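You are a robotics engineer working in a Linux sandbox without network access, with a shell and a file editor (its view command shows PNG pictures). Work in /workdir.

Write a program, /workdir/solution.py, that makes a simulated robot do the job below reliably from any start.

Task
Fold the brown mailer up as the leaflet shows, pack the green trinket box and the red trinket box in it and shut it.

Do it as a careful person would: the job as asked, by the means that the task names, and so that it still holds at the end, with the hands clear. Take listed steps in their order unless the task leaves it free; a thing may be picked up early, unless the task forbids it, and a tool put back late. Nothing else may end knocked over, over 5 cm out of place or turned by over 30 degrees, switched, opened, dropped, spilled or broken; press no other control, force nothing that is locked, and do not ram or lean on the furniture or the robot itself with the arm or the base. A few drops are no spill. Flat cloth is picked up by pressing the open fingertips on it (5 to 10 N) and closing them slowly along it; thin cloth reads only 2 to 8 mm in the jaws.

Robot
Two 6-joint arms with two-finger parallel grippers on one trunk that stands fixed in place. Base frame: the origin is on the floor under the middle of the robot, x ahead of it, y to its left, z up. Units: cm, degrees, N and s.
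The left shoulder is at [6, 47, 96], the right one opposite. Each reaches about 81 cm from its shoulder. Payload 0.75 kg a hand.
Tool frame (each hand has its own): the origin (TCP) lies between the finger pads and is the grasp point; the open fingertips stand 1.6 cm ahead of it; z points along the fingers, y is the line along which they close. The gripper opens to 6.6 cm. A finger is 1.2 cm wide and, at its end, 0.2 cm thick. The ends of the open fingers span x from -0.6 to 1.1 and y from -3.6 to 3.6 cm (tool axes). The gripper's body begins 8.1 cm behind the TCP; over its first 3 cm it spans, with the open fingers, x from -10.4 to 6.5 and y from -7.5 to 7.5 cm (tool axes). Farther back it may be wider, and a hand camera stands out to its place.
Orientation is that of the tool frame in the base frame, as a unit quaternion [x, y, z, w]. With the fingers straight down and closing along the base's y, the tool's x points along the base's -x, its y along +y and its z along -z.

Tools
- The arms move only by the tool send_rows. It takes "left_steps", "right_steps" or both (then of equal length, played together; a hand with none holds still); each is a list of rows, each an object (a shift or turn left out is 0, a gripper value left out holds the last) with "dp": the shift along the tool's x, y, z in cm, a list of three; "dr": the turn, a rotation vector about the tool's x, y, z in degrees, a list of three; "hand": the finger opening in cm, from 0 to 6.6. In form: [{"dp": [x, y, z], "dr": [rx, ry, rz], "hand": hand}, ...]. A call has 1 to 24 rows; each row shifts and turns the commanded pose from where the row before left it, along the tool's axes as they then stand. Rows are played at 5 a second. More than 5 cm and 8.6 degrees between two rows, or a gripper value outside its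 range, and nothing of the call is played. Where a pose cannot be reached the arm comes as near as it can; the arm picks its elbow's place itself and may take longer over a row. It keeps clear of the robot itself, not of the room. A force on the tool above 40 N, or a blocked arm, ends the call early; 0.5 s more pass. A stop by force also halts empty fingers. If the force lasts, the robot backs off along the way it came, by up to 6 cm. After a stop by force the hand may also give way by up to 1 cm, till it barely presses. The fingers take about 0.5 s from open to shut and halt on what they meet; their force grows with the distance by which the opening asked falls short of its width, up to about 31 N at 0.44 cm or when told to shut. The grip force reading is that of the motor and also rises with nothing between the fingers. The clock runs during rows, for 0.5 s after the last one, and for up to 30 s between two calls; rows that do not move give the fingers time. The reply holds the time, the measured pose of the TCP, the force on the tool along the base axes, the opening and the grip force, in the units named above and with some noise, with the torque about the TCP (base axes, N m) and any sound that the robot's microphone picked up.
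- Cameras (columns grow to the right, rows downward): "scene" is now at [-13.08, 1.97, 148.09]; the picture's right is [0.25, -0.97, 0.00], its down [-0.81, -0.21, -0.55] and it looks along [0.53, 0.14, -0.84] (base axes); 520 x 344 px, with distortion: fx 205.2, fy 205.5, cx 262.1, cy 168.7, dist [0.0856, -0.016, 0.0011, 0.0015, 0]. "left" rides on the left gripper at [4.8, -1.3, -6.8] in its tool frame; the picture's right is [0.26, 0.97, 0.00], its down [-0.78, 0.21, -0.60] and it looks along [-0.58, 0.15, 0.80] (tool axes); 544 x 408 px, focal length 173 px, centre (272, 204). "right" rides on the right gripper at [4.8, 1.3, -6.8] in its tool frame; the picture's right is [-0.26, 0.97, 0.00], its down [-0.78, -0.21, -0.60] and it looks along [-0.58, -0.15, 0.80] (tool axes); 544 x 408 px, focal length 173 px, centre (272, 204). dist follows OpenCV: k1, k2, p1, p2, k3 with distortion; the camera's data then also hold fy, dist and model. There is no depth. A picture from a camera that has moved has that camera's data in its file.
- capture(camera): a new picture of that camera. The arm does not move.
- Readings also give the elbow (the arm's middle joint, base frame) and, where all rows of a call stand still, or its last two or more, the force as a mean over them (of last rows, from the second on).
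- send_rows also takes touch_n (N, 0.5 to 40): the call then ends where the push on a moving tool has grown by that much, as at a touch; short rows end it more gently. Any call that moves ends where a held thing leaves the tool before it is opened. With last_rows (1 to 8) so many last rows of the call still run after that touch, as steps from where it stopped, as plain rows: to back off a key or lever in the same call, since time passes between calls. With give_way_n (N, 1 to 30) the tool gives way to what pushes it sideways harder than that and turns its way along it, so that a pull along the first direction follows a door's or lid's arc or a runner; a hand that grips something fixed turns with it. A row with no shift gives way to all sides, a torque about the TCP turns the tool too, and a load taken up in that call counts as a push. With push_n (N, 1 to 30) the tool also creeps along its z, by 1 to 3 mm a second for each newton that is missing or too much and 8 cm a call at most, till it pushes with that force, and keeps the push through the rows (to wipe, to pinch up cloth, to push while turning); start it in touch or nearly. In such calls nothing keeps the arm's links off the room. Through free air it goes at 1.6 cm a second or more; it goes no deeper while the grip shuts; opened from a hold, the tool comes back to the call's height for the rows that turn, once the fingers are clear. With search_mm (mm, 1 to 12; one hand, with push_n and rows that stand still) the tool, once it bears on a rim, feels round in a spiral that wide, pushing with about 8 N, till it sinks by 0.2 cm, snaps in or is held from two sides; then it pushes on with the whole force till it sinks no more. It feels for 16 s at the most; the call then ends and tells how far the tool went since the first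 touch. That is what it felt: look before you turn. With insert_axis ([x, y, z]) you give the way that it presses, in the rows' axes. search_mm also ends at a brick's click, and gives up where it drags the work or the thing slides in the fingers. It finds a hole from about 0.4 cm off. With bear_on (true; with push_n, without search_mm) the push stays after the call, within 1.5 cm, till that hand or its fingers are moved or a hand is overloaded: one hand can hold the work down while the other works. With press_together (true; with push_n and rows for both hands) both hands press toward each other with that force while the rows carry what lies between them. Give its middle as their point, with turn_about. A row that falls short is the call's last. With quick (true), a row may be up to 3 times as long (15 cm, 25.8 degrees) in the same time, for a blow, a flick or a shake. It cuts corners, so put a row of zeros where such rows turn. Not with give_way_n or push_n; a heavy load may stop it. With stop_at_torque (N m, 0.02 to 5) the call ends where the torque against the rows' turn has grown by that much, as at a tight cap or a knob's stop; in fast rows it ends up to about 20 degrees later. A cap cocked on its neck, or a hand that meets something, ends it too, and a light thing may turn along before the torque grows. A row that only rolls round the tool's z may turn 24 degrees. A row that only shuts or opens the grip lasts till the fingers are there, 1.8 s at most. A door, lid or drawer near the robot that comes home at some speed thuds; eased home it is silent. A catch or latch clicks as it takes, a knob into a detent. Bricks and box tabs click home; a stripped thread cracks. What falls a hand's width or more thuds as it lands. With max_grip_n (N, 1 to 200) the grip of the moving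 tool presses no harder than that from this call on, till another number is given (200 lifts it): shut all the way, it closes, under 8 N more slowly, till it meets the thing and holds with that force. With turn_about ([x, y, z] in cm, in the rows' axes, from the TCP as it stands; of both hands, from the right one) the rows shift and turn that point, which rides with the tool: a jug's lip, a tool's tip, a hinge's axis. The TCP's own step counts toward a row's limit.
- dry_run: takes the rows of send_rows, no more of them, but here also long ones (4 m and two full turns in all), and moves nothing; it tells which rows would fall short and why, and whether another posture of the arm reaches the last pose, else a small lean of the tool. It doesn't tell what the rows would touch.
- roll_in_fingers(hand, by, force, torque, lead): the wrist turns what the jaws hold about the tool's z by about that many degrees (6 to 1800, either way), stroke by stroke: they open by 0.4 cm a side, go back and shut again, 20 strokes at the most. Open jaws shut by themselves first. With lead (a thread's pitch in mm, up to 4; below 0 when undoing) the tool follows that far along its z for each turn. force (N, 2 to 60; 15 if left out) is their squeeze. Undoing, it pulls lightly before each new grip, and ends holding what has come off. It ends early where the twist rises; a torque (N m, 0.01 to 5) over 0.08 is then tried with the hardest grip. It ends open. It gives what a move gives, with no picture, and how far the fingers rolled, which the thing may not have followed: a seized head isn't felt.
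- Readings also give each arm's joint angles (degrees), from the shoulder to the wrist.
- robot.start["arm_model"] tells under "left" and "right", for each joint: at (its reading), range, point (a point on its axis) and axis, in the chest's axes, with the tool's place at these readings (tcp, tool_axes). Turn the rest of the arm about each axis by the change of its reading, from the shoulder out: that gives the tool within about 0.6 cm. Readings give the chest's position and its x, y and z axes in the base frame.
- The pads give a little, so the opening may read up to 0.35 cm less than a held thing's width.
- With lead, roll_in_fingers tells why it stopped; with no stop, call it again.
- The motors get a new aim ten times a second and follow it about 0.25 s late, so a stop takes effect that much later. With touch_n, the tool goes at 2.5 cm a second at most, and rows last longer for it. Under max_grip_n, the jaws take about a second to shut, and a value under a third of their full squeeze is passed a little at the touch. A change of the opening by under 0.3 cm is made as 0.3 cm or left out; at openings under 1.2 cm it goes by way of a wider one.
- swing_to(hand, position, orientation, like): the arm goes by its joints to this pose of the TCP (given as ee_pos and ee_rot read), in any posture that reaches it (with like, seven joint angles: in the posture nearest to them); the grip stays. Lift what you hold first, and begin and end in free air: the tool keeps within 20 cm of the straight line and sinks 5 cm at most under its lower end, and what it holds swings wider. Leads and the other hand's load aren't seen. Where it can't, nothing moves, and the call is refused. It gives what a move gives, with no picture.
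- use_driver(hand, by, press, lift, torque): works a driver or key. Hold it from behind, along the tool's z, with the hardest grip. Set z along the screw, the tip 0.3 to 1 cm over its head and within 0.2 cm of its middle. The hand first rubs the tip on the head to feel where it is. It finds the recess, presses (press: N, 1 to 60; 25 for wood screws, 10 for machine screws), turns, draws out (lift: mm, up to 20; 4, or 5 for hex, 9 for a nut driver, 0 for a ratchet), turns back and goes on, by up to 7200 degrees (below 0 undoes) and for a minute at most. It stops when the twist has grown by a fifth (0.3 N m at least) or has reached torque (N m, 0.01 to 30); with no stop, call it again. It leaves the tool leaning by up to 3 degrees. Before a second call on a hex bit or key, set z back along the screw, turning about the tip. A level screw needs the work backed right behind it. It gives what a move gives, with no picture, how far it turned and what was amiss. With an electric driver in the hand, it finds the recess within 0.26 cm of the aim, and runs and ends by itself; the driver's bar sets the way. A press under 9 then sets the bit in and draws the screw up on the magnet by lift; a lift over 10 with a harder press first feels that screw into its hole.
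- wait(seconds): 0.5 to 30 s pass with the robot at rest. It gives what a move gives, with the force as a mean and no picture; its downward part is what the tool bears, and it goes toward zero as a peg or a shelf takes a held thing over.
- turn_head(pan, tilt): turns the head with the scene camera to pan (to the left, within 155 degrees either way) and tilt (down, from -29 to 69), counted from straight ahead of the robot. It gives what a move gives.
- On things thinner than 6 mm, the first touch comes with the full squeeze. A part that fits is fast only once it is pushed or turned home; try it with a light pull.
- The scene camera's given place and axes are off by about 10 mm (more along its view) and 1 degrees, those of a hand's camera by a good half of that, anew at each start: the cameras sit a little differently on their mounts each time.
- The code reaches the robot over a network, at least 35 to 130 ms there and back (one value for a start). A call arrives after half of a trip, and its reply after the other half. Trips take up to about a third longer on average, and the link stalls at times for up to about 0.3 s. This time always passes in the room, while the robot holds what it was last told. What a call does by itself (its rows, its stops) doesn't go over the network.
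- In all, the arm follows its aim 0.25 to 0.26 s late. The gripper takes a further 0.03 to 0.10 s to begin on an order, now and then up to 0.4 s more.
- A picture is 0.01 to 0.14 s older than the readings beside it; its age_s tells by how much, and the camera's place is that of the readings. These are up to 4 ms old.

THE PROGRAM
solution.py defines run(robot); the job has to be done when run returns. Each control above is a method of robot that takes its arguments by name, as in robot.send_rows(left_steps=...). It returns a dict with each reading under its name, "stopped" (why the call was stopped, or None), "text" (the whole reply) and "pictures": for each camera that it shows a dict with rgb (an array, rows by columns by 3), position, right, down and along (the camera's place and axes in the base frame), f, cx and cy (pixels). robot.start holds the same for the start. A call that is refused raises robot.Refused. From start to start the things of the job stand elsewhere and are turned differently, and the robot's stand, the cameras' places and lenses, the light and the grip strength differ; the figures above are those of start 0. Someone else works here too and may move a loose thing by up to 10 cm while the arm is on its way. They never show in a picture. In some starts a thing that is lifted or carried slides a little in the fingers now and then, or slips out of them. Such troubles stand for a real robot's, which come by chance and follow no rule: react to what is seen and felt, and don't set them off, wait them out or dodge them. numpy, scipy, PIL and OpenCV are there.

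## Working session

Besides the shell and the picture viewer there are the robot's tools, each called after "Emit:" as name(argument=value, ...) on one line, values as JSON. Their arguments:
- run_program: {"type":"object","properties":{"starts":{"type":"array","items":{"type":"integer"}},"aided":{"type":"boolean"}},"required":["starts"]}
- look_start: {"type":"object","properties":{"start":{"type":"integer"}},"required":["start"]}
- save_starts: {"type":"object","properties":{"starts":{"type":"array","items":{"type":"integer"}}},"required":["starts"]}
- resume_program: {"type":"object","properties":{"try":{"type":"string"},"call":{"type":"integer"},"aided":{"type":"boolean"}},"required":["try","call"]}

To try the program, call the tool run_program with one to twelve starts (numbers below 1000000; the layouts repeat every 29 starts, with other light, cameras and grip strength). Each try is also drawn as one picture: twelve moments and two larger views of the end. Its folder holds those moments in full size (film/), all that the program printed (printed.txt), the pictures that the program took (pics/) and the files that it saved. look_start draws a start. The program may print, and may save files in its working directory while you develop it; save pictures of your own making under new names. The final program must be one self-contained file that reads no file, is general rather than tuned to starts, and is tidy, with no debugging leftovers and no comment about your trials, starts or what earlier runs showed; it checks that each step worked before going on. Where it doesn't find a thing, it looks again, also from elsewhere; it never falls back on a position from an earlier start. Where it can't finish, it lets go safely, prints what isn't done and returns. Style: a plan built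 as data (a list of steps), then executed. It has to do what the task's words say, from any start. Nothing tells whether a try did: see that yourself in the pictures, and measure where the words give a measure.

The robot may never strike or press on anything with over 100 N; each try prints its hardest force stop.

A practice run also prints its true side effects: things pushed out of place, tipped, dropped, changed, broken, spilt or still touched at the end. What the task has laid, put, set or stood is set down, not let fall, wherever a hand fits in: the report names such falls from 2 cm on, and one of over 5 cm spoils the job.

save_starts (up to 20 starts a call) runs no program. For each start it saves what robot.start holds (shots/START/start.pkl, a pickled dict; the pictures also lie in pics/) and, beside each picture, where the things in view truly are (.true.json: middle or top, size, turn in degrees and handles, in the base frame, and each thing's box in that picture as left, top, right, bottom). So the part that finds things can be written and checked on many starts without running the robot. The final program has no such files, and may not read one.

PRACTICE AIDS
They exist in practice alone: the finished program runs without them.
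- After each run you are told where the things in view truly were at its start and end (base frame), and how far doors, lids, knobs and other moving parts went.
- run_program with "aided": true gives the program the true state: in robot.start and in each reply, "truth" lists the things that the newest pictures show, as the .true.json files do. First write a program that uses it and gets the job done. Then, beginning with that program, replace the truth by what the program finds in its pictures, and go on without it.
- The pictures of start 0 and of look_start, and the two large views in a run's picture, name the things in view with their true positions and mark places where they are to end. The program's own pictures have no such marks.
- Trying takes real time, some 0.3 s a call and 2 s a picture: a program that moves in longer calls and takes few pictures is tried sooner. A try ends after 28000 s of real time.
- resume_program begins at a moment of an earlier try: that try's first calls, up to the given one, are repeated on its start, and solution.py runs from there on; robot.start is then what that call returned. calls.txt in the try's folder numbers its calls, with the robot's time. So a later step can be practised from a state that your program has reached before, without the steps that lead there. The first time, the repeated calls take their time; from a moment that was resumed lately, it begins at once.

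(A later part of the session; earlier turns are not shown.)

```bash
cd /workdir/v2 && cat scene.py hold.py sight.py
```

```text
def from_above(v, image, centre, yaw, half, cell=0.5, height=TABLE_Z):
    """The image laid out on a level plane, and the place of each of its cells."""
    u = np.arange(-half, half + 0.01, cell); X = np.r_[centre[:2], height] + np.dstack([*np.meshgrid(u, u), 0 * np.add.outer(u, u)]) @ Rz(yaw).T
    uv = v.project(X); seen = v.inside(uv, 0) & ((X - v.eye) @ v.axes[:, 2] > 1)
    return sample(image.astype(np.float32), uv) * (seen[..., None] if image.ndim == 3 else seen), X
def draw(polygons, shape):
    mask = np.zeros(shape, np.uint8)
    for P in polygons: cv2.fillPoly(mask, [np.round(np.clip(P, -4000, 4000) * 8).astype(np.int32)], 1, shift=3)
    return mask
def corners(m):
    """The outline of each panel."""
    R, t = m.frames()[:2]; return [np.c_[PANELS[n][3], np.zeros(len(PANELS[n][3]))] @ R[k].T + t[k] for k, n in enumerate(NAMES)]
def search(views, centre, reach, size, cell, yaws, rate):
    """The place near centre, on its level, and the yaw at which a pattern fits best: (score, place, yaw). views: [(view, images)].

    rate(yaw, shadow, mean) gives a view's score at every place. shadow(polygons) is the mask that its camera casts from
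    them on that level; mean(k, mask) is the mean of its image k under that."""
    n = round(size / cell); best = -np.inf, centre, 0
    maps = [[from_above(v, im, centre, 0, (round(reach / cell) + n) * cell, cell, centre[2]) for im in images] for v, images in views]
    def shadow(eye, polygons):
        return draw([(eye + (P - eye) * (centre[2] - eye[2]) / np.minimum(P[:, 2:] - eye[2], -1) - centre)[:, :2] / cell + n for P in polygons], (2 * n + 1,) * 2)
    def mean(own, k, mask): return cv2.matchTemplate(own[k][0], (mask / max(mask.sum(), 1)).astype(np.float32), cv2.TM_CCORR)
    for yaw in yaws:
        score = sum(rate(yaw, functools.partial(shadow, v.eye), functools.partial(mean, own)) for (v, _), own in zip(views, maps)) / len(views)
        i, j = np.unravel_index(score.argmax(), score.shape)
        if score[i, j] > best[0]: best = float(score[i, j]), maps[0][0][1][i + n, j + n], yaw
    return best
def around(mask, cells): return cv2.dilate(mask, cv2.getStructuringElement(cv2.MORPH_ELLIPSE, (2 * cells + 1,) * 2)) - mask
def rectangle(centre, yaw, x, y, y0=0.0, z=0.0): return centre + np.array([[-x, y0 - y, z], [x, y0 - y, z], [x, y0 + y, z], [-x, y0 + y, z]]) @ Rz(yaw).T
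def find_mailer(views, m, reach, turns):
    """The mailer, slid and turned so that it covers the card in the pictures, and how well it does."""
    def rate(turn, shadow, mean):
        inside = shadow(corners(Mailer(m.pos, Rz(turn) @ m.R, m.ang))); return mean(0, inside) - mean(0, around(inside, 3))
    score, pos, turn = search([(v, [v.kind[..., 0] - v.kind[..., 1]]) for v in views], m.pos, reach, 36, 0.5, turns, rate)
    return score, Mailer(pos, Rz(turn) @ m.R, m.ang)
def find_trinket(v, colour, near, reach, yaws=range(0, 180, 9)):
    """A trinket box by its coloured lid with the white ribbon: (score, middle of its top, yaw)."""
    red, yellow, least = v.hue[..., 0], v.hue[..., 1], v.img.min(-1)
    lid = ramp(red, 0.38, 0.56) * ramp(yellow, 0.42, 0.3) if colour == 'red' else ramp(red, -0.12, -0.25) * (0.4 + 0.6 * ramp(yellow, 0.09, 0.15))
    images = [lid * ramp(v.lum, 8, 14) * (1 - v.hidden), 0.5 * np.log(least + 8) + 0.7 * np.log((least + 4) / (v.img.max(-1) + 4)), v.kind[..., 0]]; found = 0, near, 0; x, y = TRINKET[:2]
    for cell, reach, turns in ((0.3, reach, yaws), (0.1, 1.0, range(-8, 9, 2))):
        _, centre, first = found
        def rate(yaw, shadow, mean):
            top, low = rectangle(centre, yaw, x, y), rectangle(centre, yaw, x, y, z=-1.1); stripe = lambda y0, width: shadow([rectangle(centre, yaw, x - 0.3, width, y0)])
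            inside = shadow([top] + [np.array([top[k - 1], top[k], low[k], low[k - 1]]) for k in range(4)]); ribbon = stripe(0, 0.15)
            ridge = mean(1, ribbon) - np.maximum(mean(1, stripe(1.1, 0.2)), mean(1, stripe(-1.1, 0.2)))
            return mean(0, inside * (1 - stripe(0, 0.6))) - 0.8 * mean(0, around(inside, round(0.6 / cell))) + np.tanh(ridge / 0.4) * (1 - mean(2, ribbon) * (colour != 'red'))
        found = search([(v, images)], centre, reach, 7, cell, [first + t for t in turns], rate)
    return found
def find_underside(v, near, reach):
    """A trinket box that lies upside down, by its pale bottom, which stands out on all four sides: (score, middle of that bottom, yaw)."""
    images = [np.log(v.lum + 8) + 1.5 * np.minimum(v.hue[..., 1], 0.45), v.kind[..., 0]]
    def rate(yaw, shadow, mean):
        def step(turn, half, across):
            inner, outer = (mean(0, shadow([rectangle(near, yaw + turn, across - 0.4, 0.15, half + beyond)])) for beyond in (-0.35, 0.35)); return np.tanh((inner - outer) / 0.25)
        steps = [step(turn, *sizes) for turn, sizes in zip((0, 90, 180, 270), ((3.1, 2.1), (2.1, 3.1)) * 2)]
        return (np.min(steps, 0) + np.mean(steps, 0)) * mean(1, shadow([rectangle(near, yaw, 1.9, 2.9)]))
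    return search([(v, images)], near, reach, 5, 0.2, range(0, 180, 5), rate)
def find_board(v, m, near, reach):
    """The pale board that the trinket boxes stand on: (score, middle of its top, yaw)."""
    mailer = draw([v.project(P) for P in corners(m)], v.lum.shape); evidence = (v.kind[..., 0] - v.kind[..., 2]) * (1 - mailer - around(mailer, 2)); centre = np.r_[near[:2], TABLE_Z + 0.6]
    def rate(yaw, shadow, mean):
        inside = shadow([rectangle(centre, yaw, *BOARD[:2])]); return mean(0, around(1 - inside, 3)) - mean(0, around(inside, 3))
    return search([(v, [evidence])], centre, reach, 12, 0.4 if reach > 8 else 0.25, range(0, 180, 4 if reach > 8 else 3), rate)
def find_table_edge(v, near):
    """The table's edge on the robot's side: a point on it and the level normal that leads onto the table."""
    green, X = from_above(v, v.kind[..., 2] * ramp(v.lum, 20, 30), near, 0, 62); solid = cv2.morphologyEx((green > 0.5).astype(np.uint8), cv2.MORPH_OPEN, np.ones((3, 3), np.uint8))
    _, part, stats, _ = cv2.connectedComponentsWithStats(solid); top = X[(stats[part, cv2.CC_STAT_AREA] > 40) & (solid > 0)]
    def side(azimuth):
        normal = Rz(azimuth)[:, 0]; depth = top @ normal; return (depth < depth.min() + 1).sum(), top[depth.argmin()], normal
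    return max(map(side, range(15, 80)), key=lambda s: s[0])[1:]
def find_leaflet(v, near):
    """The leaflet's slanting board as a box, from where its white foot meets the green table."""
    white = ramp(v.lum / v.bright, 0.85, 1.1) * ramp(v.hue[..., 0], -0.2, -0.1) * ramp(v.hue[..., 1], 0.2, 0.12); best = (0, None, None)
    for yaw in range(-85, -5, 2):
        (G, X), (W, _) = (from_above(v, im, near, yaw, 62) for im in (v.kind[..., 2], white))
        edge = np.roll(np.maximum(G, np.roll(G, 2, 0)), 1, 0) * np.roll(W, -1, 0)
        score = cv2.blur(edge, (84, 1)); d = X - np.r_[near[:2], TABLE_Z]; score *= (np.linalg.norm(d, axis=2) < 48) & (d @ Rz(yaw)[:, 1] > 5)
        k = np.unravel_index(score.argmax(), score.shape)
        if score[k] > best[0]: best = score[k], X[k], yaw
    if best[0] < 0.25: return None
    x, back, _ = Rz(best[2]).T; up = back * sind(30) + UP * cosd(30); n = np.cross(x, up)
    return best[1] + up * 16 - n * 8, np.column_stack([x, up, n]), np.array([23.0, 16, 8])

CREASE = {'F': 16.1, 'B': 16.1, 'L': 14.4, 'T': 13.4, 'e': 4.8, 'o': 11.3, 't': 10.7, 'i': 10.7, 'w': 10.1}
def hand_of(name): return -1 if name[0] == 'l' else 1
def springs_to(angle): return max(0.0, 0.58 * (angle - 13))
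def moment(name, angle, rest):
    """What it takes (N cm) to bend a crease to that angle from where it rests."""
    peak = 15 + max(rest, 0) / 0.58
    return CREASE[name[-1]] * (1.4 + 0.002 * angle) * min(1.0, max(0.0, angle - rest) / (peak - rest))
def bending_force(m, shape, names, point, helped=0.0, softness=1.0):
    """The force at a point that holds these creases of the mailer in that shape."""
    _, _, axes, pivots = shape.frames(); levers = np.array([np.cross(axes[IDX[n]], point - pivots[IDX[n]]) for n in names])
    need = np.array([moment(n, shape[n], m[n]) for n in names]) - helped
    return np.linalg.solve(levers.T @ levers + softness * np.eye(3), levers.T @ need)
def lowest(R, opening):
    """The height of the fingers' lowest point, from between the fingertips."""
    return (finger_points(opening) @ R[2]).min()
def bearing(shape, panel, x, y, R, opening=0.0, finger=0):
    """Where the hand is when a finger bears on the panel's outer face at (x, y)."""
    A, t = (v[IDX[panel]] for v in shape.frames()[:2]); p = A @ [x, y, 0] + t - R[:, 1] * finger * opening / 2
    P = finger_points(round(opening, 1)); P = (p + P[P[:, 1] * finger >= 0] @ R.T - t) @ A
    u = np.clip((P[:, :2] + [21, 13]) * 20, 0, 839).astype(int); on = LABELS[u[:, 1], u[:, 0]] == IDX[panel]
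    return p - A[:, 2] * (P[on, 2].max(initial=0) + THICK / 2)
def option(cost, a, make, *values, counted=0.0): return cost + counted, a, functools.partial(make, *values), counted

def finger_holds(a, m, cloud, spots):
    """The shut fingers bear on the floor, or on the top of a finished side wall. spots: (cost, x, y)."""
    def make(p, R, touch):
        p = p - lowest(R, 0) * UP
        return [Mark(p + 2.5 * UP - 0.5 * R[:, 2], R, 0, m, alone=True), Mark(p, R, 0, cloud, touch)]
    for cost, x, y in spots:
        on_wall = abs(x) > 7.5; p = m.at('floor', x, y, 5.55 if on_wall else THICK / 2)
        touch = [n for n in NAMES if n[0] == 'lr'[x > 0] and n[1] != 'w'] if on_wall else ('floor', 'B', 'table')
        for lean, R in attitudes((0, 14, 28), 180) if on_wall else attitudes((0, 14, 28, 42), 45):
            R = m.R @ R; effort = reach_cost(a, p, R)
            if effort < 3: yield option(cost + (lean / (30 if on_wall else 34)) ** 2, a, make, p, R, touch, counted=effort)
def wall_holds(a, m, cloud, spots):
    """The jaws take the front wall from above and press it down. spots: (cost, x)."""
    upright = m.copy(F=max(m['F'], 87))
    def make(x, R):
        p = m.at('F', x, -9.0)
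        return [Mark(p - 4 * R[:, 2], R, 2.6, m, alone=True), Mark(p, R, 2.6, m, ('F',), alone=True), Mark(upright.at('F', x, -9.0), R, 0.3, cloud, ('F',))]
    for (cost, x), side, out, flip in itertools.product(spots, (0, 15, -15, 30, -30, 42, -42), (-2, 3), (1, -1)):
        yield option(cost + (side / 33) ** 2 + (out + 2) / 10, a, make, x, m.R @ rot([out, 0, 0]) @ rot([0, side, 0]) @ frame(-UP, y=[0, flip, 0]))
def holds(m, floor=(), wall=()):
    def options(a, stroke):
        cloud = joined([k.m for k in stroke.marks]); return [*finger_holds(a, m, cloud, floor), *wall_holds(a, m, cloud, wall)]
    return options
def box_holds(m):
    """The holds on a box whose walls all stand."""
    return holds(m, [(0.1 * abs(y + 3), x, y) for x in (-8.05, 8.05) for y in (-3, -4.5, 0)], [(0.3, x) for x in (-4.5, -2.4, 2.4, 4.5)])

def stand_by(rig, w, a, margin=1.5):
    p = np.array([30, 3 - 39 * SIGN[a.h], 105.0]); travel(rig, w, a, a.solve(p, stance(a.h, p, 5, 0, 0)), margin=margin)
def stance(h, p, lean, swing, spin):
    """Tool axes at p: leaning away from the shoulder, swung to the left of that, and spun about the fingers."""
    d = np.asarray(p) - SH[h]
    return Rz(math.degrees(math.atan2(d[1], d[0]))) @ rot([swing, -lean, 0]) @ np.diag([-1.0, 1, -1]) @ Rz(spin)
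def approach(rig, w, stroke):
    """Bring the hand to the start of its stroke."""
    a = stroke.arm; w.tried.append((a.h, stroke.marks[-1].R)); travel(rig, w, a, stroke.postures[0].q, stroke.marks[0].opening); rig.settle(a, 0.15)
def begin(rig, w, stroke):
    """Take the other arm away if it is in the way, go to the start and see that the mailer hasn't moved meanwhile."""
    b = rig.other(stroke.arm)
    if Posture(b, b.q, b.opening).apart(sweep(stroke.postures)) < 2.5: stand_by(rig, w, b)
    approach(rig, w, stroke); check_still(rig, w)
def bear_down(rig, a, force):
    load = force
    for _ in range(3):
        rig.press(a, -load * UP)
        if abs(a.force[2] - force) < 3: break
        load = min(force + 10, load + 0.8 * (force - a.force[2]))
def take(rig, a, mark):
    """Go in with open jaws and shut them."""
    rig.move(a, [mark], speed=1.2); rig.settle(a); rig.grip(a, 0, max_grip_n=200); a.gripping = True
def hold_down(rig, w, hold, force):
    a, last = hold.arm, hold.marks[-1]; begin(rig, w, hold)
    if len(hold.marks) == 2: rig.move(a, [(last.p + 0.7 * UP, last.R)], speed=0.8)
    else: take(rig, a, hold.marks[1])
    rig.move(a, [(last.p, last.R, None, -6 * UP)], speed=0.4); bear_down(rig, a, force); trace(rig, a, 'hold')
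def withdraw(rig, a, *shifts):
    """Stop pushing, then shift the hand."""
    p, R = a.pose(); a.goal = a.q.copy(); rig.move(a, [(p + shift, R) for shift in (0, *shifts)], speed=1.5)
def release(rig, a, opening, distance):
    """Stop pushing, open the jaws where they are and draw them back."""
    a.goal, a.gripping = a.q.copy(), False; rig.move(a, [a.pose()]); rig.grip(a, opening); withdraw(rig, a, -distance * a.pose()[1][:, 2])
def let_go(rig, hold):
    if len(hold.marks) == 2: withdraw(rig, hold.arm, 3 * UP)
    else: release(rig, hold.arm, 2.6, np.linalg.norm(hold.marks[0].p - hold.marks[1].p) + 0.5)
def beside(rig, w, stroke, options):
    """With the mailer held: see where it lies now, fit the stroke to that and go to its start."""
    glance(rig, w); stroke = choose_beside(rig, w, stroke.arm, options(w.m)); describe(w, stroke); approach(rig, w, stroke)
    return stroke.marks

def between(a, marks):
    """Steps through the marks, with the jaws moving a little at a time."""
    steps = []
    for k in marks:
        p, R, opening, load = steps[-1] if steps else (*a.pose(a.goal), a.opening, wrench(a.load)); turn = rv(k.R @ R.T)
        n = 0 if k.opening is None else math.ceil(abs(k.opening - opening) / 0.6 - 0.3)
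        steps += [(p + (k.p - p) * t, rot(turn * t) @ R, opening + (k.opening - opening) * t, load + (wrench(k.load) - load) * t) for t in np.arange(1, n) / max(n, 1)]
        steps.append((k.p, k.R, k.opening, wrench(k.load)))
    return steps
def braced(b, load):
    """A row in which the holding arm leans against the other one's push."""
    return b.goal, None, np.r_[-BRACE * load[:2], b.load[2]]
def stretched(rows, n): return [rows[((i + 1) * len(rows) - 1) // n] for i in range(n)]
def pushing(mark, load): return Mark(mark.p, mark.R, mark.opening, mark.m, load=load)
def gripping(marks): return [Mark(k.p, k.R, None, k.m, load=k.load) for k in marks]
def follow(rig, a, marks, most, extra=(0, 0, 0), holder=None, holder_marks=None, slack=3.5, **options):
    """Go through the marks; where the hand lags, it pushes harder, by up to most newtons. Returns that extra force."""
    a.planted = False
    for i, k in enumerate(marks):
        plans = {a: rig.rows(a, between(a, [pushing(k, wrench(k.load) + wrench(extra))]), 0.8)}
        if holder_marks: plans[holder] = stretched(rig.rows(holder, [holder_marks[i]], 0.3), len(plans[a]))
        elif holder: plans[holder] = [braced(holder, load) for _, _, load in plans[a]]
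        rig.play(plans, **options); trace(rig, a, 'f x[%s]' % fmt(np.array(extra) @ WORLD[0].m.R, 0), k is marks[-1]); lag = k.p - a.pose()[0]
        if np.linalg.norm(lag) > slack or (k.opening and a.opening > k.opening + 0.3 and a.squeeze > 14): raise Trouble('the %s hand is held up' % a.h)
        J = jacobian(a.h, a.q)[:3] * 180 / math.pi; soft = J @ (J.T / np.degrees(STIFF)[:, None]) / 100
        extra = extra + 0.6 * np.linalg.solve(soft + 0.05 * np.eye(3), lag); extra *= min(1, most / (np.linalg.norm(extra) + 1e-9))
    return extra
def ease_back(rig, a, marks, holder):
    """Go back through the marks with a fading push, so that the flap doesn't snap."""
    rows = rig.rows(a, between(a, [pushing(k, k.load * ramp(-i, 1 - len(marks), 1)) for i, k in enumerate(marks[::-1])]), 1.5)
    rig.play({a: rows, holder: [braced(holder, load) for _, _, load in rows]})

def hull_mask(v, parts):
    """The pixels that these bodies cover, each given by some of its points."""
    mask = np.zeros(v.rgb.shape[:2], np.uint8)
    for X in parts:
        X = X[(X - v.eye) @ v.axes[:, 2] > 2]
        if len(X) > 2: cv2.fillConvexPoly(mask, cv2.convexHull(np.clip(v.project(X), -3000, 3000).astype(np.int32)), 1)
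    return mask
def arm_parts(a):
    posture = Posture(a, a.q, a.opening); side = (posture.fingers - posture.p) @ posture.R[:, 1] > 0; ball = 4 * np.vstack([np.eye(3), -np.eye(3)])
    boxes = [posture.p + (b[:3] + b[3:] * np.array(list(itertools.product((-1, 1), repeat=3)))) @ posture.R.T for b in BODY]
    return [posture.fingers[side], posture.fingers[~side], *boxes, (posture.forearm[:, None] + ball).reshape(-1, 3)]
def platform_parts():
    return [np.array([[x, y + dy, 83.3] for x in (4, 18.6) for dy in (0, 6)]) for y in range(-42, 60, 6)]
def hand_view(rig, a):
    v = View(rig.picture(a.h), *a.camera()); v.info = np.diag(1 / np.repeat([0.12, 0.25], 3) ** 2); v.arm, v.q = a, a.q.copy()
    v.hidden = finger_mask(a, v, a.opening) | hull_mask(v, arm_parts(rig.other(a)) + platform_parts()); v.classify()
    return v
def head_view(rig):
    """A picture of the head's camera, placed as the last fit has found it or else as the robot gives it."""
    pic = rig.picture('scene'); v = View(pic, *(rig.head or (pic['position'], np.column_stack([pic['right'], pic['down'], pic['along']])))); v.arm = None
    v.info = np.diag(1 / np.repeat([0.15, 0.1] if rig.head else [1.5, 1.5], 3) ** 2)
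    v.hidden = hull_mask(v, [part for a in rig.arms for part in arm_parts(a)] + platform_parts()); v.classify()
    return v

def aimed(a, target, toward, distance, spin):
    """The pose at which the hand's camera sees the target clear of the fingers. toward: from the camera to the target."""
    R = frame(toward, x=-UP) @ Rz(spin) @ rot([0, 8, 0]); return target - toward * distance - R @ (a.cam_p - TIP), R
def go_and_see(rig, w, a, target, views, need=3.0):
    """Take the hand to the best of these views of the target that is clear. views: (cost, azimuth, elevation, distance)."""
    other, found = standing(rig.other(a)), []
    for (cost, azimuth, elevation, distance), spin in itertools.product(views, (0, 25, -25)):
        q = a.solve(*aimed(a, target, -Rz(azimuth) @ [cosd(elevation), 0, sind(elevation)], distance, spin))
        if allowed(q): found.append((cost + (spin / 40) ** 2 + strain(q), len(found), q))
    for q in itertools.islice((q for _, _, q in sorted(found) if w.room(Posture(a, q, 6.6), other=other) > need), 2):
        with contextlib.suppress(NoWay):
            travel(rig, w, a, q, 6.6); rig.settle(a, 0.6, 1); return
    stand_by(rig, w, a)
def with_both(rig, w, near, go):
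    """Move both arms by go(arm), first the one nearer to a point. One that is held up draws back and goes last."""
    waiting = sorted(rig.arms, key=lambda a: np.linalg.norm(a.pose()[0] - near))
    for turn in range(6):
        if not waiting: return
        a = waiting.pop(0)
        try: go(a)
        except Trouble as trouble:
            log('  HELD UP', trouble); waiting.append(a)
            with contextlib.suppress(Trouble):
                if turn or not isinstance(trouble, NoWay): withdraw(rig, a, -4 * a.pose()[1][:, 2])
def views_of_mailer(m, a, wide):
    return [(((turn - wide) / 35) ** 2 + ((elevation - 54) / 14) ** 2 + ((distance - 28) / 8) ** 2, m.yaw - 90 + SIGN[a.h] * turn, elevation, distance)
            for turn, elevation, distance in itertools.product((25, 40, 55, 70, 85, 100), (46, 54, 62, 70), (28, 33, 38))]
def all_views(rig, w):
    """What the three cameras see, without the trinket boxes that are packed."""
    views = [hand_view(rig, a) for a in rig.arms] + [head_view(rig)]
    for v in views: blank_out(w, v)
    return views
def look(rig, w, doubt):
    """Look at the mailer from both sides and from the head, and fit it. doubt: {crease: (angle before, angle expected)}."""
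    X, owner = cloud_of(w.m); loose = LINEAGE[:, [IDX[name] for name in doubt]].any(1)[owner]; target = (X[loose if loose.any() else slice(None)].mean(0) + w.m.pos) / 2
    for wide in (65, 35, 90):
        with_both(rig, w, target, lambda a: go_and_see(rig, w, a, target, views_of_mailer(w.m, a, wide)))
        views = all_views(rig, w)
        if watched(rig, w, views, doubt, 'look', lambda: track(w, views, doubt)):
            if w.m['L'] < 14: spot_packed(w, views)
            rig.head = views[-1].eye, views[-1].axes; return
        target = w.m.pos
        if wide == 35: spot_board(w, views[-1], w.things['board'][0], 28)
    raise Lost('the mailer does not look as it should')
def glance(rig, w, **play):
    """Fit the mailer to what the cameras see from where they are."""
    views = all_views(rig, w)
    def work():
        w.m = levelled(fit(w.m, views, {**play_of(w.m), **play}, (10, 7, 5, 3, 3))[0])
    watched(rig, w, views, {}, 'glance', work)
def check_still(rig, w):
    """See with the head's camera that the mailer lies where it was last seen."""
    views = [head_view(rig)]; here = find_mailer(views, w.m, 1, (-2, 0, 2))[0]; score, m = find_mailer(views, w.m, 12, range(-32, 33, 8))
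    watched(rig, w, views, {}, 'still', lambda: None)
    if score > here + 0.1:
        log('  MOVED %.2f %.2f' % (here, score), fmt(m.pos - w.m.pos)); w.m = m; raise Moved('the mailer has moved')

def find_things(w, v):
    """The trinket boxes and their board, the leaflet and the table's edge, from the head's picture."""
    near = np.r_[w.m.pos[:2] + [20, -12], TABLE_Z + 2 * (BOARD[2] + TRINKET[2])]
    for name, reach in (('red', 34), ('green', 14)):
        score, near, yaw = find_trinket(v, name, near, reach); w.things[name] = near - TRINKET[2] * UP, Rz(yaw), TRINKET; log(name, '%.2f' % score, fmt(near), yaw)
    w.things.pop('board', None); spot_board(w, v, w.things['red'][0], 14); w.edge = find_table_edge(v, w.m.pos); leaflet = find_leaflet(v, w.m.pos)
    if leaflet: w.things['leaflet'] = leaflet
def find_blank(rig, w):
    for pan, tilt in ((12, 52), (-15, 48), (40, 48)):
        rig.take(rig.robot.turn_head(pan=pan, tilt=tilt)); rig.head = None; v = head_view(rig)
        score, m = find_mailer([v], Mailer([40, 10, TABLE_Z + THICK / 2], np.eye(3)), 24, range(-180, 180, 4)); log('blank %.2f' % score, fmt(m.pos), m.yaw)
        if score > 1.0:
            w.m = m; find_things(w, v); return
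    raise Trouble('the mailer is nowhere to be seen')
CALIBRATION_VIEWS = (10, 0, 0, 22), (35, -20, 60, 17), (20, 20, 110, 20), (40, 5, 10, 15), (25, 22, -60, 18), (15, -22, -110, 19)
def calibration_views(rig, w, a):
    """Pictures of the flat blank with the hand leaning and spun in several ways."""
    shots, s = [], SIGN[a.h]; stand_by(rig, w, rig.other(a), 4)
    for k, (lean, swing, spin, height) in enumerate(CALIBRATION_VIEWS):
        for higher, more in itertools.product((0, 4), range(0, 45, 5)):
            R = stance(a.h, w.m.pos, lean + more, s * swing, s * spin); camera = R @ a.cam_R; toward = unit(unit(camera[:, 2] - 0.45 * camera[:, 1]) - UP)
            p = w.m.at('floor', 0, 3) + toward * (height + higher) / toward[2] - R @ (a.cam_p - TIP); q = a.solve(np.maximum(p, [30, -99, TABLE_Z + 9]), R)
            if allowed(q, -5) and w.room(Posture(a, q, 6.6), other=standing(rig.other(a))) > 3.5:
                travel(rig, w, a, q, (6.6, 4.0)[k % 2], 4); rig.settle(a, 0.3, 1); shots.append((a.opening, hand_view(rig, a))); break
    find_mount(a, shots)
    for opening, v in shots: v.hidden = finger_mask(a, v, opening); v.classify()
    return [v for _, v in shots]
def survey(rig, w):
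    """Find the things, and learn from the flat blank where the hands and the cameras truly are."""
    for a in rig.arms[::-1]:
        q = a.q.copy(); inward_by = max(0, 15 - q[0]); q[[0, 5]] += inward_by; q[1] -= 1.5
        with contextlib.suppress(rig.robot.Refused): rig.swing(a, q)
        stand_by(rig, w, a, 4)
    for _ in range(3):
        find_blank(rig, w); views = [v for a in rig.arms for v in calibration_views(rig, w, a)]; stand_by(rig, w, rig.right, 4); v = head_view(rig)
        score, again = find_mailer([v], w.m, 12, range(-40, 41, 2))
        if np.linalg.norm(again.pos - w.m.pos) > 1.2 or abs(again.yaw - w.m.yaw) > 3: log('blank moved', fmt(again.pos), again.yaw); continue
        w.m, good = calibrate(rig, w.m, views); log('good', good)
        if min(good) >= 4:
            fit(w.m, [v], {}, (9, 6, 4, 3, 2), (1e-3, 1e-3), (1e-3, 1e-3), False); rig.head = v.eye, v.axes; log('head', fmt(v.eye - v.eye0), int(v.support)); find_things(w, v)
            for name in COLOURS[::-1]:
                with contextlib.suppress(Trouble): see_trinket(rig, w, name)
            return
    raise Trouble('the cameras and the arms do not agree')
```

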